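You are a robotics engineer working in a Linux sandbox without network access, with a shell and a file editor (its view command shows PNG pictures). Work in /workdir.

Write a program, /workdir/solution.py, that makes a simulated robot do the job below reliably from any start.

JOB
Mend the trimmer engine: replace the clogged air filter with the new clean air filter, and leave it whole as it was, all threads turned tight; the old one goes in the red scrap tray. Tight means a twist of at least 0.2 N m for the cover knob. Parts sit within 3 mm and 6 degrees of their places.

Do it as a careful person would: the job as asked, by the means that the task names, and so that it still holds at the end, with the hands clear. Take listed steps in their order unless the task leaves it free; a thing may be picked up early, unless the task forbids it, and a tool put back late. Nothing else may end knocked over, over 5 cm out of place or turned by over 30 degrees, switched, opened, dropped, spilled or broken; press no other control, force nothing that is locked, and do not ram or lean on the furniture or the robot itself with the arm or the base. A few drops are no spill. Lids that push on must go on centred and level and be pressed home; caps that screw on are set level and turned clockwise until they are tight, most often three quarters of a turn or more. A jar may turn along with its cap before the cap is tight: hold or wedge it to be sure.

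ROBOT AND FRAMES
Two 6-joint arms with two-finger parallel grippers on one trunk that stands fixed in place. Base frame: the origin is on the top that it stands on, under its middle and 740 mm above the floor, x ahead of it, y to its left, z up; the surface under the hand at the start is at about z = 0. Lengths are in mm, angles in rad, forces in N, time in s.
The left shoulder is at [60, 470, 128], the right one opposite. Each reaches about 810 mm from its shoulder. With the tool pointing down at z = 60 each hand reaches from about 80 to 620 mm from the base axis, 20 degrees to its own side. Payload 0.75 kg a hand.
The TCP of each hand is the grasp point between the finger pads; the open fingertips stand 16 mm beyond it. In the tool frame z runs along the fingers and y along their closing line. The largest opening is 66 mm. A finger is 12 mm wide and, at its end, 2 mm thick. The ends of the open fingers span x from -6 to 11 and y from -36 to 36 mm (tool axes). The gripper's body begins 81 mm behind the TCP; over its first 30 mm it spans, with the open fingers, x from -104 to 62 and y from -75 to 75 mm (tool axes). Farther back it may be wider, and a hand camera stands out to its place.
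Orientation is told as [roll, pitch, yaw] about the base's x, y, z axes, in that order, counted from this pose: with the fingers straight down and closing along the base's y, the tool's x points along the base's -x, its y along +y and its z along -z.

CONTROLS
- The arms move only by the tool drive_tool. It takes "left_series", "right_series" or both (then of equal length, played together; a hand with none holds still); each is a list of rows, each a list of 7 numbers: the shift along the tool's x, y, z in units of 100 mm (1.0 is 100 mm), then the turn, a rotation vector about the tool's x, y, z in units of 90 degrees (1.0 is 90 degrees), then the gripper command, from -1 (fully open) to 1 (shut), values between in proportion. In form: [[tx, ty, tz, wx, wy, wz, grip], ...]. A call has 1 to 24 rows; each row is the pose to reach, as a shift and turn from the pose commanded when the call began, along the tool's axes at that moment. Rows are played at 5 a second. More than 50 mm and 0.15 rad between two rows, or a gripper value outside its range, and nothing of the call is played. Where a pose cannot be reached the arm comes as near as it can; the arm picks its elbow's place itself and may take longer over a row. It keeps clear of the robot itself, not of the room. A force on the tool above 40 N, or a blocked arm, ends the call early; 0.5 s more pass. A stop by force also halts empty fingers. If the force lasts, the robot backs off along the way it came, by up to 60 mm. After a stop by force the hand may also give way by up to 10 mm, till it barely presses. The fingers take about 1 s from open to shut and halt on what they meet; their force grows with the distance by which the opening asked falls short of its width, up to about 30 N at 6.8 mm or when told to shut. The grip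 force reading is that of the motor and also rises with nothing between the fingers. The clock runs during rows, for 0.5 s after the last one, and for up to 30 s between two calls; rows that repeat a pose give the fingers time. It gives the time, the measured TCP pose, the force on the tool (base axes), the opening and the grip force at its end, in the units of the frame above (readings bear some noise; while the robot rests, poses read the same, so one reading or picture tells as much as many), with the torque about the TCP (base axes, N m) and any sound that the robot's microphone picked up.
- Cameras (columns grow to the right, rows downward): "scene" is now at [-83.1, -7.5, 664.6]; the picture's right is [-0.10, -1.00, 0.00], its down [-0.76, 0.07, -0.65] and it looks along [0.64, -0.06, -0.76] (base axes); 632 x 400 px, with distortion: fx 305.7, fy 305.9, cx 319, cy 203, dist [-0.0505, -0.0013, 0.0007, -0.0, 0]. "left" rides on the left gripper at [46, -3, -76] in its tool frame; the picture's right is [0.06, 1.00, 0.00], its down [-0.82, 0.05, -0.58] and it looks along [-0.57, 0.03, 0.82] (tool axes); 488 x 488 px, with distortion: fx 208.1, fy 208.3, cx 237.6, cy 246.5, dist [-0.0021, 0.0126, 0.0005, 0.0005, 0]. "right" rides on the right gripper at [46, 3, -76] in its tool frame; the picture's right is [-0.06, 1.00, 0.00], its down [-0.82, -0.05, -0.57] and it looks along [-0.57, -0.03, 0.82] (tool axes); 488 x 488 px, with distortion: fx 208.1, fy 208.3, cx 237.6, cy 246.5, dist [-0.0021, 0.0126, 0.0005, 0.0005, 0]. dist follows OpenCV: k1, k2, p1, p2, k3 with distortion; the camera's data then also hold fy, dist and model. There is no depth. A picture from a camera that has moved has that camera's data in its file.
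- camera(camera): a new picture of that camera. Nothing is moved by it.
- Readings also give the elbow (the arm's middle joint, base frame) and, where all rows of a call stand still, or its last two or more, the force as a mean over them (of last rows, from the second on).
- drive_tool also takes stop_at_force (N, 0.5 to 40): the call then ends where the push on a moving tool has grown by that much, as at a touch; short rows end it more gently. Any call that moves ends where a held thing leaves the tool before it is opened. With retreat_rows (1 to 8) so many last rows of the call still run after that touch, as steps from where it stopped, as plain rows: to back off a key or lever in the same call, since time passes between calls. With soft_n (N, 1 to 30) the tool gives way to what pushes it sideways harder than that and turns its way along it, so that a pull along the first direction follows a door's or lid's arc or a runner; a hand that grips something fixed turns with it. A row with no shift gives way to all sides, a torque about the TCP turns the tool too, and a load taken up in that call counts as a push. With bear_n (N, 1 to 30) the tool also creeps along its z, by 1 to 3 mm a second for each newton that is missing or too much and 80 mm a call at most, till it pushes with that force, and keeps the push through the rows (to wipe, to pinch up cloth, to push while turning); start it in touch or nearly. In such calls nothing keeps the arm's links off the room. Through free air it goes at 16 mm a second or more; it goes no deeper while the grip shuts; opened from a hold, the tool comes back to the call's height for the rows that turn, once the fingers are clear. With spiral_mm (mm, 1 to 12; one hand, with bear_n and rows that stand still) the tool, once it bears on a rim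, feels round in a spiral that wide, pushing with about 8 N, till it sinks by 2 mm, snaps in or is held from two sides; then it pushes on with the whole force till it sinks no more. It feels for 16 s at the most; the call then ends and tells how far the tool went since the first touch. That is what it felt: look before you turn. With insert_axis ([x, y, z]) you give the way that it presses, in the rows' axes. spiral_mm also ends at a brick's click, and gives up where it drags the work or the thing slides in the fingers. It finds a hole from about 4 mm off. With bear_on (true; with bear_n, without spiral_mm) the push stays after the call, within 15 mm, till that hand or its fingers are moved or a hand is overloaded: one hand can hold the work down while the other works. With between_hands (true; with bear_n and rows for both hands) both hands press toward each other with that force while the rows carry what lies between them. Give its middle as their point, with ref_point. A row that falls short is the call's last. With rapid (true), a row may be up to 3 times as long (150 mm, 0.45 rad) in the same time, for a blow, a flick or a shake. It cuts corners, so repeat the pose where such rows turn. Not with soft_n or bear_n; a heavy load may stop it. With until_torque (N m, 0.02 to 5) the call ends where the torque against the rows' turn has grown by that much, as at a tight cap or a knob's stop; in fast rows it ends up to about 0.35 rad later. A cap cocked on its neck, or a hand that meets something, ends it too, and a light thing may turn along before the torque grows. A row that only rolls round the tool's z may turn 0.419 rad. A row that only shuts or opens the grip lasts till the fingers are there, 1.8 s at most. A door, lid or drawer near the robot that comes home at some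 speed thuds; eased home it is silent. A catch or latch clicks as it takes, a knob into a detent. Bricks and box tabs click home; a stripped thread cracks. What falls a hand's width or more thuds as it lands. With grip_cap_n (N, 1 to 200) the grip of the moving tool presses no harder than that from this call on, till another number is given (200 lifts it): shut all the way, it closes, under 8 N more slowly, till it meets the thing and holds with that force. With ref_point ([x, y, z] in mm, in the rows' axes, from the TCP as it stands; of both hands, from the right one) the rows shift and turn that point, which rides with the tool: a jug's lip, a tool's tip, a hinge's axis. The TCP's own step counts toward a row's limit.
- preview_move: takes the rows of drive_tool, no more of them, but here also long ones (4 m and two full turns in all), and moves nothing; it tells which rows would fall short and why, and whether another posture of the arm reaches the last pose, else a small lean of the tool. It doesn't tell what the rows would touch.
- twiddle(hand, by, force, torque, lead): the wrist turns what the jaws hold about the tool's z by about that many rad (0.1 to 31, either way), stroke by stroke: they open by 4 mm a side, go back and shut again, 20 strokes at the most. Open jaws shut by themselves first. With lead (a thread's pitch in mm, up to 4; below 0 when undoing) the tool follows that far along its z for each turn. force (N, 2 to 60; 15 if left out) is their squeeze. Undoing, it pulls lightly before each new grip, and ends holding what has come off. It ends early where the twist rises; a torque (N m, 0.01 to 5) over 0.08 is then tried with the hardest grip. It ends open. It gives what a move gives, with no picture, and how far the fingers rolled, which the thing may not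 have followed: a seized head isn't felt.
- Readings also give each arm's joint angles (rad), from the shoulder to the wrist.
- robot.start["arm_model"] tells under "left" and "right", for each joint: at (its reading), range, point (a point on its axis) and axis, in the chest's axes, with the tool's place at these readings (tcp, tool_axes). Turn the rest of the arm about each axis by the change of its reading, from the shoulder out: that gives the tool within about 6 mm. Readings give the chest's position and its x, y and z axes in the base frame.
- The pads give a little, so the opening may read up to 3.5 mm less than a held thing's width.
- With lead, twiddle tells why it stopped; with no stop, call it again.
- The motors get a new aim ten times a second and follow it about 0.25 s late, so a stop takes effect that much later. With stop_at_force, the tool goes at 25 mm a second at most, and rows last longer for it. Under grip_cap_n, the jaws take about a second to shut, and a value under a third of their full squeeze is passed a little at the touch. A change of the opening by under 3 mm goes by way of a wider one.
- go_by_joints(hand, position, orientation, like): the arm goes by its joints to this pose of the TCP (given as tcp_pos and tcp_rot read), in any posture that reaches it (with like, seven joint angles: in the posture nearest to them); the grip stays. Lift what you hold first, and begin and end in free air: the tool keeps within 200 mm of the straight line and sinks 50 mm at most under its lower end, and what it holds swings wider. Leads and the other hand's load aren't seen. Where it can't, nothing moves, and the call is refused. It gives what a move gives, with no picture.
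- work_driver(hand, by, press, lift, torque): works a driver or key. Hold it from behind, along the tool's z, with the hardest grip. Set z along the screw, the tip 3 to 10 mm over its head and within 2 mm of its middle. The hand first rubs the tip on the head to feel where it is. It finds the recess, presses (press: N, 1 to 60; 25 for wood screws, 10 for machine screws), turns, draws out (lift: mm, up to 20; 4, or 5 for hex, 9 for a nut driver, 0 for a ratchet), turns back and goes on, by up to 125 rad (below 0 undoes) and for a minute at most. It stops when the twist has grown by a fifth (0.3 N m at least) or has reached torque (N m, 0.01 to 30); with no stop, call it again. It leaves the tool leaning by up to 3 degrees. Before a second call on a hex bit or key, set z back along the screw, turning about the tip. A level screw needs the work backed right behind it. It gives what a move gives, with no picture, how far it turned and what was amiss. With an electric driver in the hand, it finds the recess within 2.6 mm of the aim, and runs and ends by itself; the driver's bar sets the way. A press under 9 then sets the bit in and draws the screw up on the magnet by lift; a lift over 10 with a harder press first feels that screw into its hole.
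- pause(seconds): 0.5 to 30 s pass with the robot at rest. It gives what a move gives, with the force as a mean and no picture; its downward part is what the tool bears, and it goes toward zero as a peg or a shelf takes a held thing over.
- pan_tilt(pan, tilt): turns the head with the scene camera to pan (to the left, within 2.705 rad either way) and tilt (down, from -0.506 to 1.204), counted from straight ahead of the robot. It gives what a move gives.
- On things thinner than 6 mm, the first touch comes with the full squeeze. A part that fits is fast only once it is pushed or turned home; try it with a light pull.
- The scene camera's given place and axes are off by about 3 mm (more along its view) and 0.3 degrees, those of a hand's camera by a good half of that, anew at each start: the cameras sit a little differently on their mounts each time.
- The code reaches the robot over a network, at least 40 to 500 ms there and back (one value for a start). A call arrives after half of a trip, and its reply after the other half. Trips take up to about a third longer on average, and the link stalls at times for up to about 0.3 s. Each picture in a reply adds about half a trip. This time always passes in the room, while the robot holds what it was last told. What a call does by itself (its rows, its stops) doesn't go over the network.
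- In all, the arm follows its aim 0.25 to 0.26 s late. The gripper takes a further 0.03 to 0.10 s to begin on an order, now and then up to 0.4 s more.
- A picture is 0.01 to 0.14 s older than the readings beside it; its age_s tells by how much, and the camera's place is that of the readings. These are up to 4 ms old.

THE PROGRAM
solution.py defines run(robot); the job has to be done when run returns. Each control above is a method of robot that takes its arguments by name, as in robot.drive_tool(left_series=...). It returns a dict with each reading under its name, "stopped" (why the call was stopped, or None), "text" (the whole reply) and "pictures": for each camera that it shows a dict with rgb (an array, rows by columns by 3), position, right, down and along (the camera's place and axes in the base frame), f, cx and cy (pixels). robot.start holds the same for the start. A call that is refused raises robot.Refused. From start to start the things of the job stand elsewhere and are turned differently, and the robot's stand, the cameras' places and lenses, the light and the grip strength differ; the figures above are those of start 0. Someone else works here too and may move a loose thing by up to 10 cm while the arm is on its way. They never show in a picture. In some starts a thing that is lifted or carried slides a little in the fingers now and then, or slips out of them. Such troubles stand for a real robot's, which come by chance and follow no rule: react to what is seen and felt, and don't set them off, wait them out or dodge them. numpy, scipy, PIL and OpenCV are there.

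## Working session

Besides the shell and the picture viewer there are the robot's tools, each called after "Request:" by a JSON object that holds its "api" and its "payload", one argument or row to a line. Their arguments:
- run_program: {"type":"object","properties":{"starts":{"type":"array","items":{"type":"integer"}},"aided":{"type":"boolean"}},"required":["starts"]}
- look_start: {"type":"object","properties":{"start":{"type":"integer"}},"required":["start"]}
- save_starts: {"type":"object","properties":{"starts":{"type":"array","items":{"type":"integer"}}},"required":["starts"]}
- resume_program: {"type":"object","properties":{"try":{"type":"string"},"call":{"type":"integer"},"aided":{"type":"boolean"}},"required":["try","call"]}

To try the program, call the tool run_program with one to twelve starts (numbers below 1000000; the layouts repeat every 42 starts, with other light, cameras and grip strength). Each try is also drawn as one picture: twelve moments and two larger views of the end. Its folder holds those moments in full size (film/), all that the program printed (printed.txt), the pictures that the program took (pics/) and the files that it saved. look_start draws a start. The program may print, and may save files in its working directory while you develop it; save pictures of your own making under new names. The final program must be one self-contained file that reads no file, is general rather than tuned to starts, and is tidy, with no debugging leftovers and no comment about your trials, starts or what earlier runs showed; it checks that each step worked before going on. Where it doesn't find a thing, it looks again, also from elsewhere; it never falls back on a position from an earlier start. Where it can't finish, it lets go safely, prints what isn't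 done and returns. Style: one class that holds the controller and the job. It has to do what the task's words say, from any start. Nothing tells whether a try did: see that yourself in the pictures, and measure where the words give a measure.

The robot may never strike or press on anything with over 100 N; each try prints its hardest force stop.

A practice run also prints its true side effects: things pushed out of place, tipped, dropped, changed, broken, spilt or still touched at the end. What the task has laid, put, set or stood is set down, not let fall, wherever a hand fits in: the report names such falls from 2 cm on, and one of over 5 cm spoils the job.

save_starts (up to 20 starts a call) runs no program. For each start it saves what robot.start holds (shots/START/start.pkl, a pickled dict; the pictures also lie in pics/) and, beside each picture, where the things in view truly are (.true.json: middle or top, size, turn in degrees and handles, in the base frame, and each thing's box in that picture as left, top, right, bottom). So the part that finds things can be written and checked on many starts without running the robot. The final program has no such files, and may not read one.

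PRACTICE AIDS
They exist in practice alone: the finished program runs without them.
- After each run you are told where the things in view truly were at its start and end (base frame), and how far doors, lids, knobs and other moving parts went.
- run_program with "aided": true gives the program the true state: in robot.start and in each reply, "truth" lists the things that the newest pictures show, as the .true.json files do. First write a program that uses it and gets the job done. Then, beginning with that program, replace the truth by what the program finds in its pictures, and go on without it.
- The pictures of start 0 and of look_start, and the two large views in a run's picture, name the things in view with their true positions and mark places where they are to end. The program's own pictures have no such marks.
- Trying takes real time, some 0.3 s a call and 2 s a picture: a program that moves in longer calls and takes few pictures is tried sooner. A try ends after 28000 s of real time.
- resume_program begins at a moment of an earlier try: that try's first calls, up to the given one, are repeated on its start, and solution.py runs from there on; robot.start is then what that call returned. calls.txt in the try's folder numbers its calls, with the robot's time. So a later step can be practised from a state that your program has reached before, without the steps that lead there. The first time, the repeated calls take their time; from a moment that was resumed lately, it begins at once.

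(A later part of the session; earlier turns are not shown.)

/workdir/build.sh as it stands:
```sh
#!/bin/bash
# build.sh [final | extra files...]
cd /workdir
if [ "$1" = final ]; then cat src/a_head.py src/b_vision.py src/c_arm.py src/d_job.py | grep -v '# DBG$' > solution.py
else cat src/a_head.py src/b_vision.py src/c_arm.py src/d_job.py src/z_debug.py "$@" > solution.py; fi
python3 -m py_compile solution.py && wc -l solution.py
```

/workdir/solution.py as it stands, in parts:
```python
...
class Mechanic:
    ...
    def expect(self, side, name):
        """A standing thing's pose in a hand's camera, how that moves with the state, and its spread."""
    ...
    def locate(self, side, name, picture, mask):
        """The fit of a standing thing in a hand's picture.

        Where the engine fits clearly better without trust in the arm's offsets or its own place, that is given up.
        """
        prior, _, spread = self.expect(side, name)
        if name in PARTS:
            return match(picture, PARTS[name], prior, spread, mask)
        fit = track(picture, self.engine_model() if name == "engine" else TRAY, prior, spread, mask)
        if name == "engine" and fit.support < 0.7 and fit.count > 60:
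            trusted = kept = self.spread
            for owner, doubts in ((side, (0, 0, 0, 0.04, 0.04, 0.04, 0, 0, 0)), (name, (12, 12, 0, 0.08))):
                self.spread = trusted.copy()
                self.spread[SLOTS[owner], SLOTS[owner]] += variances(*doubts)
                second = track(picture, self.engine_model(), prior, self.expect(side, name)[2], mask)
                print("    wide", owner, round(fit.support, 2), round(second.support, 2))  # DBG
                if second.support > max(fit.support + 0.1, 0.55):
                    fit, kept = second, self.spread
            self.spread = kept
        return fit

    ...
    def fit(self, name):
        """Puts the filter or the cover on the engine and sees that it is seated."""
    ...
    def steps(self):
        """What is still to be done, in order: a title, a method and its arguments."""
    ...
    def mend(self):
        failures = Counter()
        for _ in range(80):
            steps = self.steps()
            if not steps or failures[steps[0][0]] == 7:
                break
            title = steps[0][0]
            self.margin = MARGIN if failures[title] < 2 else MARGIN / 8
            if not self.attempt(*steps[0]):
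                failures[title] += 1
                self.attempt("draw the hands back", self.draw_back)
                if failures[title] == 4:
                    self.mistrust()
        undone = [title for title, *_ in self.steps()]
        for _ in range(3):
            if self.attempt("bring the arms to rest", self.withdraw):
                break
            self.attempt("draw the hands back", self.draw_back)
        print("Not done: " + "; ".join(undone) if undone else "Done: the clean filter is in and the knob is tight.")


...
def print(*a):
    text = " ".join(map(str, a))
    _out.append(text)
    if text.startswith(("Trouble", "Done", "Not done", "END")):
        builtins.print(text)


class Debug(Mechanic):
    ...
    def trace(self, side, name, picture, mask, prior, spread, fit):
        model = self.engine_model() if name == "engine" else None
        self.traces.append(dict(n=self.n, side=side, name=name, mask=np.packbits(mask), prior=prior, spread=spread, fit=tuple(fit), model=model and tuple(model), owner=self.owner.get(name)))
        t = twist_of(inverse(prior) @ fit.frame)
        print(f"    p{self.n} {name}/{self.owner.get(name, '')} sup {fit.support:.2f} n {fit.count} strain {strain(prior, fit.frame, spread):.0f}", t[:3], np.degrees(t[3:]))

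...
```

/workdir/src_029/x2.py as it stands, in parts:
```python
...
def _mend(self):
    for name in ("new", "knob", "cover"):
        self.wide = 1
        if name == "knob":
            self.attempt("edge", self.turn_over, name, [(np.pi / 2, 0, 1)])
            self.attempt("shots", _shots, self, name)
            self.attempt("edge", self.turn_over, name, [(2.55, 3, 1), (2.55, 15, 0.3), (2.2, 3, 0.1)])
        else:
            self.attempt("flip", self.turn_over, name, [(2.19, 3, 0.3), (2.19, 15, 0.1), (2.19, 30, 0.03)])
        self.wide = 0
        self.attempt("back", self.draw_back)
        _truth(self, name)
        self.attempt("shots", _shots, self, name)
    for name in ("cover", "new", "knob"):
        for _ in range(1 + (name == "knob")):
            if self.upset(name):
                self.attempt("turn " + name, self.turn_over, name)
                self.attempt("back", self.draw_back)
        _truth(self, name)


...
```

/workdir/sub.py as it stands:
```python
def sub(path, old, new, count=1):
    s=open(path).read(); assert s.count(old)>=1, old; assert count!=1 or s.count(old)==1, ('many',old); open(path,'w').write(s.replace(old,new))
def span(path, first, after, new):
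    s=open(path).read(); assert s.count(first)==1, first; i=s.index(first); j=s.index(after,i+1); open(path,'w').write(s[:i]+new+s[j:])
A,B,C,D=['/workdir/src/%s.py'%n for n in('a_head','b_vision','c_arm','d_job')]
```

```bash
cd /workdir; sed -n '132,170p;355,404p' runs/034_start266/debug.txt | cut -c1-210; sed -n '/def lift_off/,/def lay_aside/p' src/d_job.py; sed -n '/def fingers/,/def calibrate/p' src/d_job.py
```

```text
STEP put the clogged filter in the red tray at n=105 t=186 cpu=25 wall=310
[plan old] n=105 t=186
   -> ['left', ([0.0, 0.0, 3.0], 0, [0.0, 0.0]), ([390.0, 10.0, 22.0], -158, [0.0, 0.0]), False] 3.0s
[reach_for left old] n=105 t=186
    d106 t194 l to [170.  64. 239.] err [-3.48  0.31 -1.05] [-0.5  -0.13  0.3 ] F [3.5, -11.1, 6.0] w 65.9 n 18 
    p107 engine/ sup 0.84 n 322 strain 1 [ 0.73 -0.09  0.39] [-0.11 -0.16 -0.02]
    d108 t196 l to [170.  64. 190.] err [-0.81 -0.16  0.54] [ 0.15 -0.2  -0.04] F [0.9, -1.8, 3.6] w 62.7 n 3 
    p109 engine/ sup 0.83 n 235 strain 2 [-0.13  0.11  0.48] [-0.11 -0.11 -0.02]
    d110 t198 l to [170.  64. 164.] err [0.06 0.96 0.47] [-0.13 -0.06 -0.15] F [-0.3, -1.4, 3.8] w 62.7 n 6 
[lift_off left old] n=111 t=200
    ! 112 ['stopped in row 12 (left hand): the held thing left the tool; the commanded pose is now the measured one']
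Trouble when trying to put the clogged filter in the red tray: the clogged filter has left the fingers
STEP draw the hands back at n=112 t=203 cpu=28 wall=331
[draw_back ] n=112 t=203
    d114 t206 l to [171.  66. 273.] err [-0.49  0.02  0.48] [ 0.18  0.15 -0.11] F [-3.2, 8.4, -5.8] w 66.1 n 6 
STEP find the clogged filter at n=114 t=206 cpu=28 wall=334
[search old] n=114 t=206
[visit_stud old] n=114 t=206
    d115 t209 l to [165.  84. 237.] err [-0.12  0.58 -1.5 ] [-0.26  0.15  0.1 ] F [2.8, -10.8, 4.4] w 66.1 n 11 
    p116 engine/ sup 0.83 n 362 strain 2 [-0.97 -0.15 -0.19] [-0.15  0.27  0.09]
    p116 old/engine sup 0.89 n 173 strain 0 [ 0.35 -0.15 -1.11] [0.43 0.19 0.  ]
STEP put the clogged filter in the red tray at n=116 t=209 cpu=29 wall=339
[plan old] n=116 t=209
   -> ['left', ([0.0, 0.0, 3.0], 0, [0.0, 0.0]), ([390.0, 10.0, 22.0], -158, [0.0, 0.0]), False] 3.0s
[reach_for left old] n=116 t=209
    d117 t216 l to [170.  64. 238.] err [0.53 0.78 0.25] [-0.07 -0.05 -0.11] F [3.9, -11.5, 4.1] w 66.1 n 13 
    p118 engine/ sup 0.84 n 326 strain 2 [ 0.98 -0.09  0.38] [-0.04 -0.23  0.02]
    d119 t218 l to [170.  63. 189.] err [-0.21 -1.02  1.78] [ 0.13  0.   -0.18] F [0.3, -2.4, 4.0] w 63.1 n 3 
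    p120 engine/ sup 0.84 n 251 strain 3 [-0.28 -0.02  0.49] [ 0.02 -0.19 -0.09]
    d121 t220 l to [170.  64. 163.] err [-1.21  0.32 -0.69] [-0.09  0.18  0.23] F [-0.1, -0.8, 4.8] w 63.1 n 6 
[lift_off left old] n=122 t=222
    d123 t225 l to [168.  63. 218.] err [ 1.55  0.06 -1.06] [ 0.18  0.14 -0.06] F [-0.1, -0.9, -5.8] w 44.4 n 12 
    p124 old/left sup 0.94 n 179 strain 65 [  0.24  -0.26 -12.04] [-0.67  0.44 -0.11]
    p124 engine/ sup 0.88 n 146 strain 1 [-0.06 -0.11 -0.55] [-0.08 -0.04  0.  ]
      = old [ 0.58  1.22 43.64] [-0.37  0.43] yaw -0.2 inhand [-1.42  0.17 12.64] [-0.43 -0.24]
[set_down old] n=124 t=225
    ! 125 ['stopped in row 10 (left hand): the held thing left the tool; the commanded pose is now the measured one']
Trouble when trying to put the clogged filter in the red tray: the clogged filter has left the fingers
STEP draw the hands back at n=125 t=228 cpu=33 wall=368
STEP fit the clean filter at n=236 t=421 cpu=80 wall=646
[plan new] n=236 t=421
   -> ['left', ([-0.0, -2.0, 4.0], -90, [0.0, 0.2]), ([166.0, 63.0, 160.0], -91, [0.0, 0.0]), True] 0.0s
[reach_for left new] n=236 t=421
    d237 t425 r to [ 260. -423.  310.] err [ 0.07  0.37 -0.66] [-0.06  0.35 -0.13] F [-3.2, 0.1, -5.0] w 62.4 n 10 
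    d238 t429 l to [326.  92. 101.] err [-6.21 -1.79 -5.85] [-0.27  0.65 -0.01] F [-6.4, 8.6, -2.0] w 66.0 n 16 
    p239 engine/ sup 0.81 n 46 strain 3 [-1.76  0.3  -1.36] [-0.42  0.45 -0.18]
    p239 new/table sup 0.91 n 189 strain 2 [-2.03 -1.09  3.03] [-0.41  0.2  -0.73]
    d240 t430 l to [325.  91.  52.] err [-1.58  1.85 -0.33] [-0.08  0.13  0.09] F [0.2, -1.4, 2.7] w 63.0 n 3 
    p241 engine/ sup 0.74 n 30 strain 0 [ 0.06 -0.04  0.08] [ 0.   -0.01 -0.03]
    p241 new/table sup 0.89 n 193 strain 2 [-0.32 -0.65  0.75] [-0.3   0.11 -0.21]
    d242 t432 l to [325.  91.  52.] err [-1.39  1.91 -3.32] [-0.19  0.63 -0.05] F [-6.6, 8.8, -1.2] w 63.0 n 1 
    p243 engine/ sup 0.78 n 28 strain 0 [-0.24  0.   -0.08] [-0.05  0.03 -0.03]
    p243 new/table sup 0.89 n 195 strain 0 [-0.04  0.06 -0.21] [-0.2   0.1  -0.01]
    d244 t433 l to [325.  91.  52.] err [ 1.19 -0.46 -1.28] [ 0.02 -0.04  0.11] F [2.5, -2.9, -4.1] w 63.0 n 1 
    p245 engine/ sup 0.76 n 29 strain 0 [ 0.09  0.08 -0.16] [-0.07  0.04  0.02]
    p245 new/table sup 0.89 n 192 strain 0 [ 0.04 -0.1  -0.02] [-0.18  0.08  0.05]
    d246 t436 l to [325.  91.  26.] err [-0.51  0.92 -0.77] [-0.05  0.23 -0.03] F [0.3, -1.0, 4.4] w 63.0 n 5 
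[lift_off left new] n=247 t=438
    ! 248 ['stopped in row 7 (left hand): the held thing left the tool; the commanded pose is now the measured one']
Trouble when trying to fit the clean filter: the clean filter has left the fingers
STEP draw the hands back at n=248 t=440 cpu=82 wall=668
[draw_back ] n=248 t=440
    d250 t444 l to [324.  92. 116.] err [ 0.65 -1.01 -0.1 ] [ 0.03  0.01 -0.33] F [0.2, -1.0, -6.0] w 65.4 n 7 
STEP find the clean filter at n=250 t=444 cpu=82 wall=671
[search new] n=250 t=444
    d251 t445 l to [312. 109. 200.] err [-0.45  0.41  1.58] [-0.17 -0.42 -0.08] F [7.7, -10.3, 3.3] w 65.4 n 4 
    p252 engine/ sup 0.83 n 94 strain 4 [1.31 1.11 0.71] [ 0.   -0.03  0.06]
   places [(0.66, array([317.,  99.]), array([ 0., -0., -1.])), (0.51, array([306., 105.]), array([-0.,  1., -0.])), (0.48, array([316., 112.]), array([-1., -0., -0.])), (0.48, array([326.,  95.]), array([-0., 
[visit new] n=252 t=445
    d253 t449 l to [306. 115. 151.] err [-0.    0.23 -2.16] [0.18 0.15 0.47] F [2.0, -1.5, 2.4] w 65.4 n 2 
    p254 engine/ sup 0.90 n 55 strain 0 [-0.23 -0.11 -0.33] [ 0.03  0.1  -0.07]
   stances 0.87/171@[ 0. -0.  1.] 0.63/169@[-0. -0.  1.] 0.79/102@[-0. -0. -1.] 0.55/128@[ 0. -0. -1.] 0.74/38@[-0.  1.  0.] 0.77/65@[0. 1. 0.] 0.78/38@[-0. -1.  0.] 0.75/38@[ 0. -1.  0.] 0.76/38@[-1.  0.  0.] 
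   flat 0.88 0.87 0
    p254 new/table sup 0.88 n 197 strain 0 [-0.12 -0.13  0.23] [ 0.   -0.   -0.18]
STEP fit the clean filter at n=254 t=449 cpu=88 wall=683
[plan new] n=254 t=449
   -> ['left', ([-0.0, -4.0, 4.0], -90, [0.0, 0.34]), ([168.0, 64.0, 161.0], 89, [0.0, 0.0]), True] 0.0s
[reach_for left new] n=254 t=449
    d255 t454 l to [326.  92. 101.] err [-0.14 -1.56  1.94] [ 0.29 -0.26 -0.17] F [-7.6, 10.0, -3.0] w 65.4 n 4 
    p256 engine/ sup 0.65 n 47 strain 0 [ 0.09 -0.15 -0.04] [-0.06  0.12  0.04]
    p256 new/table sup 0.93 n 182 strain 0 [-0.58 -0.26  0.01] [0.03 0.03 0.39]
    d257 t456 l to [326.  91.  52.] err [ 1.1  -1.28  2.47] [ 0.01 -0.35 -0.08] F [1.0, -1.6, 3.4] w 62.8 n 3 
    p258 engine/ sup 0.64 n 35 strain 1 [-0.4  -0.11  0.19] [-0.19  0.07 -0.05]
    p258 new/table sup 0.90 n 190 strain 1 [-0.04 -0.31  0.94] [-0.07  0.08 -0.05]
    d259 t458 l to [327.  91.  27.] err [-0.65  0.95 -1.13] [-0.08  0.22  0.24] F [-0.2, 0.4, 3.1] w 62.8 n 6 
[lift_off left new] n=260 t=460
    ! 261 ['stopped in row 8 (left hand): the held thing left the tool; the commanded pose is now the measured one']
Trouble when trying to fit the clean filter: the clean filter has left the fingers
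STEP draw the hands back at n=261 t=463 cpu=89 wall=699
    def lift_off(self, side, name):
        """Lifts a gripped part clear of the table or the stud."""
        if self.owner[name] == "engine":
            self.doubt("engine", 0.5, 0.005)
        self.hand_over(name, side)
        self.rise(side, self.headroom(name, self.frame(name)), 5)
        if name not in self.look(side):
            raise RuntimeError(f"the {PARTS[name].label} sits oddly in the fingers")

    def let_go(self, side, name, owner):
        """Opens the fingers on a part that is borne, and draws back from it."""
        if owner == "engine":
            self.hand_over(name, "engine")
        else:
            self.suppose(name, self.frame(name), 3, 3, 0.05)
        self.fingers(side, self.width(side, name) + 18)
        self.rise(side, 32 - PARTS[name].hold)

    def set_down(self, name, spot):
        """Lowers the held part on to a spot till it is borne, lets go and sees that it stands there."""
        side = self.owner[name]
        self.travel(side, raised(spot @ inverse(self.within[name]), 35, self.shoulder[side]))
        self.look(side)
        goal = spot @ inverse(self.within[name])
        self.move(side, upright(z=14) @ goal, 6)
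        for depth in (10, 16, 22):
            if self.move(side, upright(z=-depth) @ goal, 2, stop_at_force=7) and self.miss(side, goal)[1] < 9:
                break
        if self.miss(side, goal)[1] > 9:
            self.rise(side, 30)
            raise RuntimeError(f"something is in the way of the {PARTS[name].label}")
        self.let_go(side, name, "table")
        self.suppose(name, self.settled(name, self.frame(name)), 3, 2, 0.08)
        if name not in self.look(side, name):
            self.lost_sight(name)

    def fetch(self, name, goals, merit=1.0):
        """Gets a part into a hand that can take it to one of the goals, and gives that goal."""
        if self.owner[name] in ("table", "perch") and not self.is_free(name, self.frame(name)):
            self.shove(name)
            raise RuntimeError(f"the {PARTS[name].label} had to be pushed free first")
        for enough in (6, 2, 0, 0, 0):
            side, hold, target, final = self.plan(name, goals, merit, enough)
            if self.owner[name] != side:
                self.reach_for(side, name, hold)
                self.close_on(side, name)
                self.lift_off(side, name)
                if np.linalg.norm(twist_of(hold @ self.within[name])[3:]) > 0.15:
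                    continue
            if final:
                return target
            self.set_down(name, target)
        raise RuntimeError(f"the {PARTS[name].label} doesn't get to a hand that can place it")

    def lay_aside(self, name):
    def fingers(self, side, opening, squeeze=None):
        self.opening[side] = min(opening, OPEN)
        self.play(side, [np.zeros(6)], loaded=opening == 0, **({"grip_cap_n": squeeze} if squeeze else {}))

    def width(self, side, name):
        """The width of a part between the fingers that are round it."""
        return girth(PARTS[name], inverse(self.frame(name)) @ self.frame(side))

    def grips(self, side, name):
        return abs(self.readings[side + "_width"] - self.width(side, name)) < 5

    # Seeing

    def calibrate(self, side):
```

```bash
cd /workdir; grep -n "proof" src/[a-d]_*.py | cut -c1-170; sed -n '/def stance_fits/,/def visit_stud/p' src/d_job.py; grep -h "stances" runs/034_start242/debug.txt runs/031_start214/debug.txt | cut -c1-220; grep -h "places" runs/034_start242/debug.txt runs/031_start214/debug.txt | cut -c1-260
```

```text
src/a_head.py:273:    "proof",  # The support that a fit needs to be believed.
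src/a_head.py:290:                      colours=(GREY, GREY), glare=200, proof=0.5, leeway=0.1,
src/a_head.py:293:                       colours=(YELLOW, YELLOW), glare=300, proof=0.55, leeway=0.0,
src/a_head.py:296:                     colours=(BROWN, GREY), glare=160, proof=0.64, leeway=0.17,
src/d_job.py:285:        fit, proof = self.locate(side, name, picture, mask), PARTS[name].proof if name in PARTS else 0.47
src/d_job.py:288:        if (fit.count < 15 or fit.support < max(proof, 0.85 - fit.count / 130) or strain(prior, fit.frame, spread) > 90
src/d_job.py:310:        if fit.support < PARTS[name].proof - 0.05 or fit.count < 20:
src/d_job.py:423:        if fit.support < part.proof + 0.05:
    def stance_fits(self, name, yaw, picture, camera, mask, centre, extent, keep):
        """Fits of a part that stands on any of its faces within a rectangle of the table."""
        part, fits = PARTS[name], []
        model = FAR_KNOB if name == "knob" else FAR_FILTER if part.shape is FILTER and max(extent) > 50 else part.shape
        trials = [(model, quarters) for quarters in (0 * EX, 2 * EX, EX, -EX, EY, -EY)[:4 if name == "knob" else 6]]
        for model, quarters in trials + [(FAR_FILTER, 0 * EX)] * (model is FILTER):
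            stance, yaws = stance_of(part, turn(quarters * np.pi / 2)), yaw + HALF_TURN
            fits += spot_fits(picture, camera, model, (*centre[:2], self.floor((*centre[:2], 0))), extent,
                              yaws[:1] if name == "knob" and abs(stance[2, 2]) > 0.9 else yaws, mask, keep, stance)
        return [fit for fit in fits if looks_like(picture, part, fit.frame, mask)]

    def visit(self, name, frame, yaw):
        """Looks closely at a place on the table where a part may lie, in whatever way, and tells whether it does.

        Of two yaws that look alike it takes the one nearer to the given yaw.
        """
        part, middle = PARTS[name], middle_of(PARTS[name], frame)
        side = self.nearest(middle)
        self.owner[name] = None
        picture, camera, mask = self.view(side, middle[:2], 100 + middle[2] * 2)
        mask |= self.known_mask(picture, camera, "engine")
        self.note(name, camera, mask, middle, yaw)  # DBG
        fits = [match(picture, part, fit.frame, variances(4, 4, 4, 0.03, 0.03, 0.03), mask)
                for fit in self.stance_fits(name, yaw, picture, camera, mask, middle, (25, 25), 2)]
        fits = [fit for fit in fits if looks_like(picture, part, fit.frame, mask)]
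        print("   stances", *["%.2f/%d@%s" % (fit.support, fit.count, (camera @ fit.frame)[2, :3].round(1)) for fit in fits])  # DBG
        if not fits:
            return False
        fit = max(fits, key=lambda fit: merit_of(fit) + part.leeway * ((camera @ fit.frame)[2, 2] > 0.8))
        if fit.support < 0.8:
            fits = [match(picture, part, fit.frame @ nudge(np.r_[0, 0, 0, tilt]), SLIPPED, mask)
                    for tilt in 0.15 * np.vstack([np.eye(3), -np.eye(3)])]
            print("   tilted", np.round([fit.support for fit in fits], 2))  # DBG
            fit = max(fit, *fits, key=merit_of)
        if fit.support < part.proof + 0.05:
            return False
        self.suppose(name, self.settled(name, camera @ fit.frame), 4, 1.5, 0.1)
        flat, (prior, _, spread) = self.locate(side, name, picture, mask), self.expect(side, name)
        print("   flat", round(flat.support, 2), round(fit.support, 2), round(strain(prior, flat.frame, spread)))  # DBG
        if flat.support > fit.support - 0.08 and strain(prior, flat.frame, spread) < 25:
            return self.observe(side, name, picture, mask)
        self.owner[name], self.within[name] = "perch", camera @ fit.frame
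        return looks_like(picture, part, fit.frame, mask)

    def visit_stud(self, name, yaw):
   stances 0.84/176@[-0.  0.  1.] 0.29/176@[-0.  0.  1.] 0.87/130@[ 0.  0. -1.] 0.55/130@[ 0. -0. -1.] 0.68/68@[-0.  1.  0.] 0.74/41@[ 0. -1.  0.] 0.68/46@[ 0. -1. -0.] 0.72/39@[-1. -0.  0.] 0.68/60@[-1. -0.  0.] 0.76/41
   stances 0.62/60@[0. 0. 1.] 0.52/72@[-0.  1. -0.] 0.31/68@[-0.  1.  0.] 0.42/72@[ 0. -1.  0.] 0.45/81@[-0. -1.  0.]
   stances 0.65/60@[-0.  0.  1.] 0.51/72@[ 0.  1. -0.] 0.45/79@[-0.  1. -0.] 0.47/71@[ 0. -1.  0.] 0.44/70@[ 0. -1.  0.]
   stances 0.67/64@[-0.  0.  1.] 0.45/70@[0. 1. 0.] 0.25/62@[0. 1. 0.] 0.52/74@[ 0. -1. -0.] 0.48/56@[ 0. -1.  0.]
   stances 0.62/64@[-0.  0.  1.] 0.45/72@[0. 1. 0.] 0.28/58@[0. 1. 0.] 0.50/71@[-0. -1.  0.] 0.40/57@[ 0. -1.  0.]
   stances 0.95/198@[-0. -0.  1.] 0.87/107@[ 0.   0.1 -1. ] 0.79/38@[-0.  1. -0.] 0.72/46@[0. 1. 0.] 0.57/38@[ 0. -1. -0.] 0.79/38@[-1.  0.  0.] 0.78/40@[ 1. -0.  0.] 0.94/198@[-0. -0.  1.] 0.47/173@[0. 0. 1.]
   stances 0.85/176@[-0. -0.  1.] 0.39/168@[-0.  0.  1.] 0.87/130@[ 0. -0. -1.] 0.61/130@[ 0.  0. -1.] 0.72/45@[-0.  1. -0.] 0.73/44@[0. 1. 0.] 0.68/39@[-0. -1.  0.] 0.52/69@[-0. -1.  0.] 0.72/57@[-1. -0.  0.] 0.68/41@[-
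   stances 0.63/63@[-0. -0.  1.] 0.53/68@[-0.  1. -0.] 0.38/73@[ 0.  1. -0.] 0.50/68@[ 0. -1.  0.] 0.51/69@[ 0. -1.  0.]
   stances 0.54/64@[0. 0. 1.] 0.47/68@[-0.  1.  0.] 0.48/70@[0. 1. 0.] 0.49/74@[-0. -1.  0.] 0.46/85@[ 0. -1. -0.]
   stances 0.94/198@[-0. -0.  1.] 0.92/97@[-0.   0.1 -1. ] 0.90/97@[-0.  0. -1.] 0.82/38@[ 0.  1. -0.] 0.73/46@[0. 1. 0.] 0.80/38@[ 0. -1. -0.] 0.75/38@[ 0. -1.  0.] 0.76/38@[-1. -0. -0.] 0.57/49@[-1. -0. -0.] 0.78/57@[ 
   places [(0.75, array([335., 278.]), array([-0.,  0.,  1.])), (0.47, array([340., 246.]), array([0., 0., 1.]))]
   places [(0.49, array([445., 273.]), array([-0.,  0.,  1.])), (0.3, array([441., 273.]), array([-0.,  1.,  0.])), (0.3, array([414., 299.]), array([0., 1., 0.])), (0.27, array([398., 230.]), array([-0.,  1.,  0.])), (0.21, array([391., 379.]), array([ 0., -1
   places [(0.46, array([443., 273.]), array([-0., -0.,  1.])), (0.3, array([399., 233.]), array([-0.,  1.,  0.])), (0.29, array([416., 279.]), array([0., 1., 0.])), (0.26, array([370., 380.]), array([ 0., -1., -0.])), (0.25, array([417., 315.]), array([-0.,  
   places [(0.46, array([443., 273.]), array([-0., -0.,  1.])), (0.3, array([398., 231.]), array([-0.,  1.,  0.])), (0.24, array([414., 282.]), array([-0.,  1., -0.])), (0.23, array([379., 236.]), array([ 0., -1., -0.])), (0.23, array([392., 377.]), array([ 0.
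   places [(0.44, array([445., 272.]), array([0., 0., 1.])), (0.27, array([398., 229.]), array([-0.,  1.,  0.])), (0.26, array([412., 295.]), array([-0.,  1.,  0.])), (0.26, array([415., 310.]), array([-0.,  1.,  0.])), (0.22, array([394., 377.]), array([ 0., 
   places [(0.74, array([355., 304.]), array([0., 0., 1.])), (0.45, array([341., 268.]), array([ 0., -0.,  1.]))]
   places [(0.53, array([477., 212.]), array([0., 0., 1.])), (0.46, array([475., 217.]), array([-0., -1., -0.])), (0.45, array([483., 207.]), array([-0.,  1.,  0.])), (0.22, array([414., 399.]), array([ 0., -1.,  0.])), (0.19, array([428., 256.]), array([-0., 
   places [(0.58, array([475., 211.]), array([-0., -0.,  1.])), (0.47, array([470., 213.]), array([-0., -1.,  0.])), (0.39, array([476., 211.]), array([-0.,  1., -0.])), (0.23, array([433., 287.]), array([-0.,  1., -0.])), (0.2, array([381., 222.]), array([-0.
```

```bash
cd /workdir; python - <<'EOF'
from sub import *
sub(A,'glare=200, proof=0.5, leeway=0.1,','glare=200, proof=0.47, leeway=0.1,')
sub(D,'''        prior, _, spread = self.expect(side, name)
        self.trace(side, name, picture, mask, prior, spread, fit)  # DBG
        if (fit.count < 15''','''        if name == "knob":
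            proof -= 0.08  # It is black, so a dark table hides many of its edges.
        prior, _, spread = self.expect(side, name)
        self.trace(side, name, picture, mask, prior, spread, fit)  # DBG
        if (fit.count < 15''')
sub(D,'failures[steps[0][0]] == 7','failures[steps[0][0]] == 9')
EOF
./build.sh final; wc solution.py; grep -n "DBG\|print(\|open(\|pickle\|truth" solution.py | cut -c1-160; python -m pyflakes solution.py 2>&1 | head; python -c "import ast,sys; t=ast.parse(open('solution.py').read()); print([n.name for n in t.body if isinstance(n,ast.ClassDef)])"; awk 'length>120' solution.py | wc -l; grep -n "#" solution.py | cut -c1-150
```

```text
1980 solution.py
  1980  12964 104654 solution.py
1928:            print(f"Trouble when trying to {title}: {trouble}")
1976:        print("Not done: " + "; ".join(undone) if undone else "Done: the clean filter is in and the knob is tight.")
python3.13: No module named pyflakes
['Mechanic']
0
17:# Frames
73:# Wire models. An edge sample holds its point, the normals of the two faces that meet there,
74:# the radius that rounds them off, and its kind.
269:    "landmarks",  # The edges that it lends to the engine when it is on it.
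270:    "guises",  # The shapes, and the shifts along y, to try once it is roughly found.
271:    "colours",  # Its shares of red, green and blue, from above and from below.
272:    "glare",  # The brightest that it may look.
273:    "proof",  # The support that a fit needs to be believed.
274:    "leeway",  # How much better another stance has to fit than the upright one.
275:    "half",  # Half its size along x and y.
277:    "period",  # The turn that maps it on itself.
278:    "seat",  # The height of its top over the stud's foot.
279:    "entry",  # How far over its seat its hole meets the stud.
280:    "width",  # Its width where it is gripped.
281:    "hold",  # The height of the TCP over its top.
282:    "squeeze",  # The force with which it is gripped.
302:# Boxes for the hands to keep clear of, each in its owner's frame, and points that fill a hand.
327:# Pictures
689:# Arms
897:# The job
909:MARGIN = 4.0  # The room that a hand keeps from things, unless a step has failed twice with it.
911:# How far a part may be from its last known pose: in the fingers, after a slip in them, and on the stud.
916:# A hand's hold on the knob, and the knob's yaws on the engine between which that hand can turn it.
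946:    # Where things are
1025:    # Moving
1125:    # Seeing
1180:            proof -= 0.08  # It is black, so a dark table hides many of its edges.
1417:    # Planning
1502:    # Handling
1762:    # The knob
1894:    # The whole job
```

```bash
cd /workdir; sed -n 1,40p solution.py
```

```text
"""Replaces the air filter of the trimmer engine and puts the clogged one in the scrap tray.

Things are found by laying wire models of them onto the pictures. Since the hands are not
quite where the joints say, every look through a hand's camera also corrects a running
estimate of that arm's joint offsets. Lengths are in mm and angles in rad.
"""
from collections import Counter, namedtuple
from itertools import product

import cv2
import numpy as np
from scipy.spatial.transform import Rotation

EX, EY, EZ = np.eye(3)


# Frames

def turn(vector):
    return Rotation.from_rotvec(vector).as_matrix()


def pose(rotation=np.eye(3), position=(0, 0, 0)):
    frame = np.eye(4)
    frame[:3, :3], frame[:3, 3] = rotation, position
    return frame


def poses(rotations, positions):
    frames = np.tile(np.eye(4), (len(positions), 1, 1))
    frames[:, :3, :3], frames[:, :3, 3] = rotations, positions
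    return frames


def upright(x=0.0, y=0.0, z=0.0, yaw=0.0):
    return pose(turn(yaw * EZ), (x, y, z))


def heading(frame):
    return np.arctan2(frame[..., 1, 0] - frame[..., 0, 1], frame[..., 0, 0] + frame[..., 1, 1])
```

Request:
{"api": "run_program", "payload": {
  "starts": [247,248,249,250,251,252,253,254,255,256,257,258]
}}

```text
start 247: the program ran to its end; ended at 446 s after 260 calls; force stops 0; side effects: none; picture: runs/035_start247/film.png
truly, at the start (base frame, mm): trimmer engine middle [213.0, 32.0, 99.0], turned -61.0 degrees; clean air filter middle [315.0, 390.0, 15.0], turned -90.0 degrees; filter cover middle [189.0, 79.0, 157.0], turned -61.0 degrees; cover knob middle [189.0, 79.0, 186.0], turned -61.0 degrees; scrap tray top [303.0, -234.0, 4.0], turned -70.0 degrees; blue spares tray middle [331.0, 367.0, 6.0], turned -80.0 degrees; red scrap tray middle [303.0, -234.0, 6.0], turned -70.0 degrees; engine leaflet middle [562.0, -198.0, 133.0], turned -92.0 degrees
truly, at the end (base frame, mm): trimmer engine middle [211.0, 33.0, 99.0], turned -62.0 degrees; filter cover middle [188.0, 81.0, 157.0], turned -62.0 degrees; cover knob middle [188.0, 81.0, 186.0], turned -178.0 degrees; clogged air filter middle [301.0, -237.0, 15.0], turned -70.0 degrees; scrap tray top [303.0, -234.0, 4.0], turned -70.0 degrees; blue spares tray middle [331.0, 367.0, 6.0], turned -80.0 degrees; red scrap tray middle [303.0, -234.0, 6.0], turned -70.0 degrees; engine leaflet middle [562.0, -198.0, 133.0], turned -92.0 degrees
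Done: the clean filter is in and the knob is tight.

start 248: the program ran to its end; ended at 507 s after 270 calls; force stops 0; side effects: none; picture: runs/035_start248/film.png
truly, at the start (base frame, mm): trimmer engine middle [242.0, 27.0, 99.0], turned -147.0 degrees; clean air filter middle [354.0, 270.0, 15.0], turned 36.0 degrees; filter cover middle [287.0, 54.0, 157.0], turned -147.0 degrees; cover knob middle [287.0, 54.0, 186.0], turned -147.0 degrees; scrap tray top [324.0, -210.0, 4.0], turned -102.0 degrees; red scrap tray middle [324.0, -210.0, 6.0], turned -102.0 degrees; blue spares tray middle [334.0, 290.0, 6.0], turned -80.0 degrees; engine leaflet middle [543.0, -246.0, 133.0], turned -88.0 degrees
truly, at the end (base frame, mm): trimmer engine middle [245.0, 36.0, 99.0], turned -144.0 degrees; filter cover middle [289.0, 67.0, 157.0], turned -144.0 degrees; cover knob middle [289.0, 66.0, 186.0], turned 68.0 degrees; clogged air filter middle [330.0, -210.0, 15.0], turned 168.0 degrees; scrap tray top [325.0, -210.0, 4.0], turned -102.0 degrees; blue spares tray middle [334.0, 290.0, 6.0], turned -80.0 degrees; red scrap tray middle [325.0, -210.0, 6.0], turned -102.0 degrees; engine leaflet middle [543.0, -246.0, 133.0], turned -88.0 degrees; blue t-shirt middle [396.0, 696.0, 2.0], its own corners (two of the hem, then the upper outer ends) [[229.0, 465.0, 2.0], [562.0, 465.0, 2.0], [648.0, 811.0, 3.0], [144.0, 811.0, 3.0]], the middle of its top edge [396.0, 899.0, 2.0], 100% lying open
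Done: the clean filter is in and the knob is tight.

start 249: the program ran to its end; ended at 537 s after 276 calls; force stops 0; side effects: none; picture: runs/035_start249/film.png
truly, at the start (base frame, mm): trimmer engine middle [235.0, 9.0, 99.0], turned -76.0 degrees; clean air filter middle [380.0, 348.0, 15.0], turned -177.0 degrees; filter cover middle [224.0, 61.0, 157.0], turned -76.0 degrees; cover knob middle [224.0, 61.0, 186.0], turned -76.0 degrees; scrap tray top [243.0, -252.0, 4.0], turned -87.0 degrees; blue spares tray middle [352.0, 338.0, 6.0], turned -106.0 degrees; red scrap tray middle [243.0, -252.0, 6.0], turned -87.0 degrees; engine leaflet middle [553.0, -243.0, 133.0], turned -91.0 degrees
truly, at the end (base frame, mm): trimmer engine middle [235.0, 12.0, 99.0], turned -75.0 degrees; filter cover middle [224.0, 64.0, 157.0], turned -75.0 degrees; cover knob middle [223.0, 63.0, 186.0], turned 177.0 degrees; clogged air filter middle [242.0, -253.0, 15.0], turned 4.0 degrees; scrap tray top [243.0, -252.0, 4.0], turned -87.0 degrees; blue spares tray middle [352.0, 338.0, 6.0], turned -106.0 degrees; red scrap tray middle [243.0, -252.0, 6.0], turned -87.0 degrees; engine leaflet middle [553.0, -243.0, 133.0], turned -91.0 degrees; blue t-shirt middle [396.0, 696.0, 2.0], its own corners (two of the hem, then the upper outer ends) [[229.0, 465.0, 2.0], [562.0, 465.0, 2.0], [648.0, 811.0, 3.0], [144.0, 811.0, 3.0]], the middle of its top edge [396.0, 899.0, 2.0], 100% lying open
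Trouble when trying to fit the clean filter: the clean filter has left the fingers
Done: the clean filter is in and the knob is tight.

start 250: the program ran to its end; ended at 629 s after 292 calls; force stops 0; side effects: none; picture: runs/035_start250/film.png
truly, at the start (base frame, mm): trimmer engine middle [318.0, 115.0, 99.0], turned -43.0 degrees; clean air filter middle [219.0, 389.0, 15.0], turned 14.0 degrees; filter cover middle [281.0, 153.0, 157.0], turned -43.0 degrees; cover knob middle [281.0, 153.0, 186.0], turned -43.0 degrees; scrap tray top [193.0, -149.0, 4.0], turned -89.0 degrees; blue spares tray middle [245.0, 368.0, 6.0], turned -111.0 degrees; engine leaflet middle [490.0, -278.0, 133.0], turned -90.0 degrees; blue t-shirt middle [346.0, 746.0, 2.0], its own corners (two of the hem, then the upper outer ends) [[179.0, 515.0, 2.0], [512.0, 515.0, 2.0], [598.0, 861.0, 3.0], [94.0, 861.0, 3.0]], the middle of its top edge [346.0, 949.0, 2.0], 100% lying open
truly, at the end (base frame, mm): trimmer engine middle [314.0, 117.0, 99.0], turned -44.0 degrees; filter cover middle [278.0, 156.0, 157.0], turned -44.0 degrees; cover knob middle [278.0, 155.0, 186.0], turned -151.0 degrees; clogged air filter middle [190.0, -145.0, 15.0], turned -179.0 degrees; scrap tray top [193.0, -149.0, 4.0], turned -89.0 degrees; blue spares tray middle [245.0, 368.0, 6.0], turned -111.0 degrees; engine leaflet middle [490.0, -278.0, 133.0], turned -90.0 degrees; red scrap tray middle [193.0, -149.0, 6.0], turned -89.0 degrees; blue t-shirt middle [346.0, 746.0, 2.0], its own corners (two of the hem, then the upper outer ends) [[179.0, 515.0, 2.0], [512.0, 515.0, 2.0], [598.0, 861.0, 3.0], [94.0, 861.0, 3.0]], the middle of its top edge [346.0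, 949.0, 2.0], 100% lying open
Trouble when trying to fit the clean filter: the clean filter isn't where it was
Done: the clean filter is in and the knob is tight.

start 251: the program ran to its end; ended at 524 s after 293 calls; force stops 0; side effects: none; picture: runs/035_start251/film.png
truly, at the start (base frame, mm): trimmer engine middle [325.0, 47.0, 99.0], turned -90.0 degrees; clean air filter middle [176.0, 187.0, 11.0], turned 172.0 degrees; filter cover middle [328.0, 100.0, 157.0], turned -90.0 degrees; cover knob middle [328.0, 100.0, 186.0], turned -90.0 degrees; scrap tray top [220.0, -218.0, 4.0], turned -83.0 degrees; blue spares tray middle [350.0, 379.0, 6.0], turned -66.0 degrees; engine leaflet middle [525.0, -258.0, 133.0], turned -91.0 degrees; red scrap tray middle [220.0, -218.0, 6.0], turned -83.0 degrees
truly, at the end (base frame, mm): trimmer engine middle [326.0, 48.0, 99.0], turned -91.0 degrees; filter cover middle [329.0, 101.0, 157.0], turned -90.0 degrees; cover knob middle [328.0, 101.0, 186.0], turned 130.0 degrees; clogged air filter middle [220.0, -220.0, 15.0], turned 52.0 degrees; scrap tray top [220.0, -218.0, 4.0], turned -83.0 degrees; blue spares tray middle [350.0, 379.0, 6.0], turned -66.0 degrees; red scrap tray middle [220.0, -218.0, 6.0], turned -83.0 degrees; engine leaflet middle [525.0, -258.0, 133.0], turned -91.0 degrees; blue t-shirt middle [346.0, 746.0, 2.0], its own corners (two of the hem, then the upper outer ends) [[179.0, 515.0, 2.0], [512.0, 515.0, 2.0], [598.0, 861.0, 3.0], [94.0, 861.0, 3.0]], the middle of its top edge [346.0, 949.0, 2.0], 100% lying open
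Done: the clean filter is in and the knob is tight.

start 252: the program ran to its end; ended at 886 s after 455 calls; force stops 0; side effects: none; picture: runs/035_start252/film.png
truly, at the start (base frame, mm): trimmer engine middle [261.0, 4.0, 99.0], turned -102.0 degrees; clean air filter middle [386.0, 312.0, 15.0], turned -69.0 degrees; filter cover middle [274.0, 56.0, 157.0], turned -102.0 degrees; cover knob middle [274.0, 56.0, 186.0], turned -102.0 degrees; scrap tray top [259.0, -286.0, 4.0], turned -83.0 degrees; red scrap tray middle [259.0, -286.0, 6.0], turned -83.0 degrees; engine leaflet middle [528.0, -269.0, 133.0], turned -90.0 degrees; blue spares tray middle [386.0, 312.0, 6.0], turned -69.0 degrees
truly, at the end (base frame, mm): trimmer engine middle [265.0, 6.0, 99.0], turned -104.0 degrees; filter cover middle [279.0, 57.0, 157.0], turned -104.0 degrees; cover knob middle [280.0, 57.0, 186.0], turned 136.0 degrees; clogged air filter middle [252.0, -297.0, 15.0], turned 6.0 degrees; scrap tray top [259.0, -286.0, 4.0], turned -83.0 degrees; red scrap tray middle [259.0, -286.0, 6.0], turned -83.0 degrees; blue spares tray middle [386.0, 312.0, 6.0], turned -69.0 degrees; engine leaflet middle [528.0, -269.0, 133.0], turned -90.0 degrees; blue t-shirt middle [396.0, 696.0, 2.0], its own corners (two of the hem, then the upper outer ends) [[229.0, 465.0, 2.0], [562.0, 465.0, 2.0], [648.0, 811.0, 3.0], [144.0, 811.0, 3.0]], the middle of its top edge [396.0, 899.0, 2.0], 100% lying open
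Trouble when trying to lay the cover aside: the cover has left the fingers
Trouble when trying to turn the cover over: the cover has left the fingers
Trouble when trying to put the clogged filter in the red tray: the clogged filter isn't where it was
Trouble when trying to put the clogged filter in the red tray: the clogged filter isn't where it was
Trouble when trying to put the clogged filter in the red tray: the clogged filter isn't where it was
Trouble when trying to put the clogged filter in the red tray: the clogged filter isn't where it was
Trouble when trying to fit the clean filter: the clean filter has left the fingers
Trouble when trying to fit the cover: the hand doesn't come to rest over the cover
Done: the clean filter is in and the knob is tight.

start 253: the program ran to its end; ended at 547 s after 277 calls; force stops 0; side effects: none; picture: runs/035_start253/film.png
truly, at the start (base frame, mm): trimmer engine middle [277.0, 93.0, 99.0], turned -67.0 degrees; clean air filter middle [497.0, 242.0, 11.0], turned 21.0 degrees; filter cover middle [257.0, 142.0, 157.0], turned -67.0 degrees; cover knob middle [257.0, 142.0, 186.0], turned -67.0 degrees; scrap tray top [354.0, -212.0, 4.0], turned -120.0 degrees; blue spares tray middle [345.0, 345.0, 6.0], turned -77.0 degrees; red scrap tray middle [354.0, -212.0, 6.0], turned -120.0 degrees
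truly, at the end (base frame, mm): trimmer engine middle [277.0, 94.0, 99.0], turned -66.0 degrees; filter cover middle [256.0, 144.0, 157.0], turned -66.0 degrees; cover knob middle [257.0, 143.0, 186.0], turned 159.0 degrees; clogged air filter middle [352.0, -220.0, 15.0], turned 59.0 degrees; scrap tray top [354.0, -212.0, 4.0], turned -120.0 degrees; blue spares tray middle [345.0, 345.0, 6.0], turned -77.0 degrees; red scrap tray middle [354.0, -212.0, 6.0], turned -120.0 degrees
Done: the clean filter is in and the knob is tight.

start 254: the program ran to its end; ended at 579 s after 305 calls; force stops 0; side effects: none; picture: runs/035_start254/film.png
truly, at the start (base frame, mm): trimmer engine middle [178.0, 41.0, 99.0], turned -74.0 degrees; clean air filter middle [407.0, 223.0, 11.0], turned 127.0 degrees; filter cover middle [165.0, 92.0, 157.0], turned -74.0 degrees; cover knob middle [165.0, 92.0, 186.0], turned -74.0 degrees; scrap tray top [251.0, -228.0, 4.0], turned -81.0 degrees; engine leaflet middle [510.0, -218.0, 133.0], turned -95.0 degrees; red scrap tray middle [251.0, -228.0, 6.0], turned -81.0 degrees; blue spares tray middle [278.0, 365.0, 6.0], turned -88.0 degrees
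truly, at the end (base frame, mm): trimmer engine middle [176.0, 43.0, 99.0], turned -75.0 degrees; filter cover middle [164.0, 94.0, 157.0], turned -75.0 degrees; cover knob middle [164.0, 94.0, 186.0], turned 12.0 degrees; clogged air filter middle [248.0, -228.0, 15.0], turned 9.0 degrees; scrap tray top [251.0, -228.0, 4.0], turned -81.0 degrees; blue spares tray middle [278.0, 365.0, 6.0], turned -88.0 degrees; red scrap tray middle [251.0, -228.0, 6.0], turned -81.0 degrees; engine leaflet middle [510.0, -218.0, 133.0], turned -95.0 degrees; blue t-shirt middle [346.0, 746.0, 2.0], its own corners (two of the hem, then the upper outer ends) [[179.0, 515.0, 2.0], [512.0, 515.0, 2.0], [598.0, 861.0, 3.0], [94.0, 861.0, 3.0]], the middle of its top edge [346.0, 949.0, 2.0], 100% lying open
Done: the clean filter is in and the knob is tight.

start 255: the program ran to its end; ended at 540 s after 305 calls; force stops 0; side effects: none; picture: runs/035_start255/film.png
truly, at the start (base frame, mm): trimmer engine middle [261.0, 45.0, 99.0], turned -71.0 degrees; clean air filter middle [241.0, 352.0, 15.0], turned 65.0 degrees; filter cover middle [246.0, 96.0, 157.0], turned -71.0 degrees; cover knob middle [246.0, 96.0, 186.0], turned -71.0 degrees; scrap tray top [311.0, -262.0, 4.0], turned -107.0 degrees; blue spares tray middle [262.0, 326.0, 6.0], turned -96.0 degrees; engine leaflet middle [549.0, -316.0, 133.0], turned -85.0 degrees; red scrap tray middle [311.0, -262.0, 6.0], turned -107.0 degrees
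truly, at the end (base frame, mm): trimmer engine middle [261.0, 46.0, 99.0], turned -71.0 degrees; filter cover middle [246.0, 98.0, 157.0], turned -71.0 degrees; cover knob middle [245.0, 97.0, 186.0], turned 160.0 degrees; clogged air filter middle [309.0, -265.0, 15.0], turned 73.0 degrees; scrap tray top [311.0, -262.0, 4.0], turned -107.0 degrees; blue spares tray middle [262.0, 326.0, 6.0], turned -96.0 degrees; red scrap tray middle [311.0, -262.0, 6.0], turned -107.0 degrees; engine leaflet middle [549.0, -316.0, 133.0], turned -85.0 degrees; blue t-shirt middle [396.0, 696.0, 2.0], its own corners (two of the hem, then the upper outer ends) [[229.0, 465.0, 2.0], [562.0, 465.0, 2.0], [648.0, 811.0, 3.0], [144.0, 811.0, 3.0]], the middle of its top edge [396.0, 899.0, 2.0], 100% lying open
Trouble when trying to put the clogged filter in the red tray: the clogged filter isn't where it was
Done: the clean filter is in and the knob is tight.

start 256: the program ran to its end; ended at 498 s after 315 calls; force stops 0; side effects: none; picture: runs/035_start256/film.png
truly, at the start (base frame, mm): trimmer engine middle [323.0, 33.0, 99.0], turned -116.0 degrees; clean air filter middle [354.0, 305.0, 15.0], turned -148.0 degrees; filter cover middle [348.0, 80.0, 157.0], turned -116.0 degrees; cover knob middle [348.0, 80.0, 186.0], turned -116.0 degrees; scrap tray top [340.0, -250.0, 4.0], turned -110.0 degrees; red scrap tray middle [340.0, -250.0, 6.0], turned -110.0 degrees; blue spares tray middle [354.0, 319.0, 6.0], turned -104.0 degrees
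truly, at the end (base frame, mm): trimmer engine middle [323.0, 34.0, 99.0], turned -115.0 degrees; filter cover middle [347.0, 81.0, 157.0], turned -116.0 degrees; cover knob middle [347.0, 81.0, 186.0], turned 90.0 degrees; clogged air filter middle [342.0, -258.0, 15.0], turned 115.0 degrees; scrap tray top [340.0, -250.0, 4.0], turned -110.0 degrees; blue spares tray middle [354.0, 319.0, 6.0], turned -104.0 degrees; red scrap tray middle [340.0, -250.0, 6.0], turned -110.0 degrees; engine leaflet middle [563.0, -339.0, 133.0], turned -88.0 degrees; blue t-shirt middle [396.0, 696.0, 2.0], its own corners (two of the hem, then the upper outer ends) [[229.0, 465.0, 2.0], [562.0, 465.0, 2.0], [648.0, 811.0, 3.0], [143.0, 811.0, 3.0]], the middle of its top edge [396.0, 899.0, 2.0], 100% lying open
Done: the clean filter is in and the knob is tight.

start 257: the program ran to its end; ended at 528 s after 270 calls; force stops 0; side effects: none; picture: runs/035_start257/film.png
truly, at the start (base frame, mm): trimmer engine middle [207.0, 21.0, 99.0], turned -58.0 degrees; clean air filter middle [375.0, 326.0, 15.0], turned -46.0 degrees; filter cover middle [180.0, 67.0, 157.0], turned -58.0 degrees; cover knob middle [180.0, 67.0, 186.0], turned -58.0 degrees; scrap tray top [324.0, -268.0, 4.0], turned -68.0 degrees; blue spares tray middle [394.0, 334.0, 6.0], turned -93.0 degrees; engine leaflet middle [547.0, -302.0, 133.0], turned -91.0 degrees; red scrap tray middle [324.0, -268.0, 6.0], turned -68.0 degrees
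truly, at the end (base frame, mm): trimmer engine middle [200.0, 24.0, 99.0], turned -61.0 degrees; filter cover middle [177.0, 73.0, 157.0], turned -61.0 degrees; cover knob middle [176.0, 72.0, 186.0], turned 174.0 degrees; clogged air filter middle [317.0, -272.0, 15.0], turned -68.0 degrees; scrap tray top [324.0, -268.0, 4.0], turned -68.0 degrees; blue spares tray middle [394.0, 334.0, 6.0], turned -93.0 degrees; red scrap tray middle [324.0, -268.0, 6.0], turned -68.0 degrees; engine leaflet middle [547.0, -302.0, 133.0], turned -91.0 degrees; blue t-shirt middle [396.0, 696.0, 2.0], its own corners (two of the hem, then the upper outer ends) [[229.0, 465.0, 2.0], [562.0, 465.0, 2.0], [648.0, 811.0, 3.0], [144.0, 811.0, 3.0]], the middle of its top edge [396.0, 899.0, 2.0], 100% lying open
Done: the clean filter is in and the knob is tight.

start 258: the program ran to its end; ended at 513 s after 293 calls; force stops 0; side effects: none; picture: runs/035_start258/film.png
truly, at the start (base frame, mm): trimmer engine middle [241.0, -30.0, 99.0], turned -97.0 degrees; clean air filter middle [386.0, 321.0, 15.0], turned -95.0 degrees; filter cover middle [249.0, 22.0, 157.0], turned -97.0 degrees; cover knob middle [249.0, 22.0, 186.0], turned -97.0 degrees; scrap tray top [278.0, -266.0, 4.0], turned -78.0 degrees; engine leaflet middle [519.0, -203.0, 133.0], turned -90.0 degrees; red scrap tray middle [278.0, -266.0, 6.0], turned -78.0 degrees; blue spares tray middle [386.0, 321.0, 6.0], turned -95.0 degrees
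truly, at the end (base frame, mm): trimmer engine middle [241.0, -30.0, 99.0], turned -96.0 degrees; filter cover middle [250.0, 22.0, 157.0], turned -97.0 degrees; cover knob middle [249.0, 22.0, 186.0], turned 145.0 degrees; clogged air filter middle [276.0, -265.0, 15.0], turned 12.0 degrees; scrap tray top [278.0, -266.0, 4.0], turned -78.0 degrees; red scrap tray middle [278.0, -266.0, 6.0], turned -78.0 degrees; blue spares tray middle [386.0, 321.0, 6.0], turned -95.0 degrees; engine leaflet middle [519.0, -203.0, 133.0], turned -90.0 degrees; blue t-shirt middle [396.0, 696.0, 2.0], its own corners (two of the hem, then the upper outer ends) [[229.0, 465.0, 2.0], [562.0, 465.0, 2.0], [648.0, 811.0, 3.0], [144.0, 811.0, 3.0]], the middle of its top edge [396.0, 899.0, 2.0], 100% lying open
Done: the clean filter is in and the knob is tight.
```

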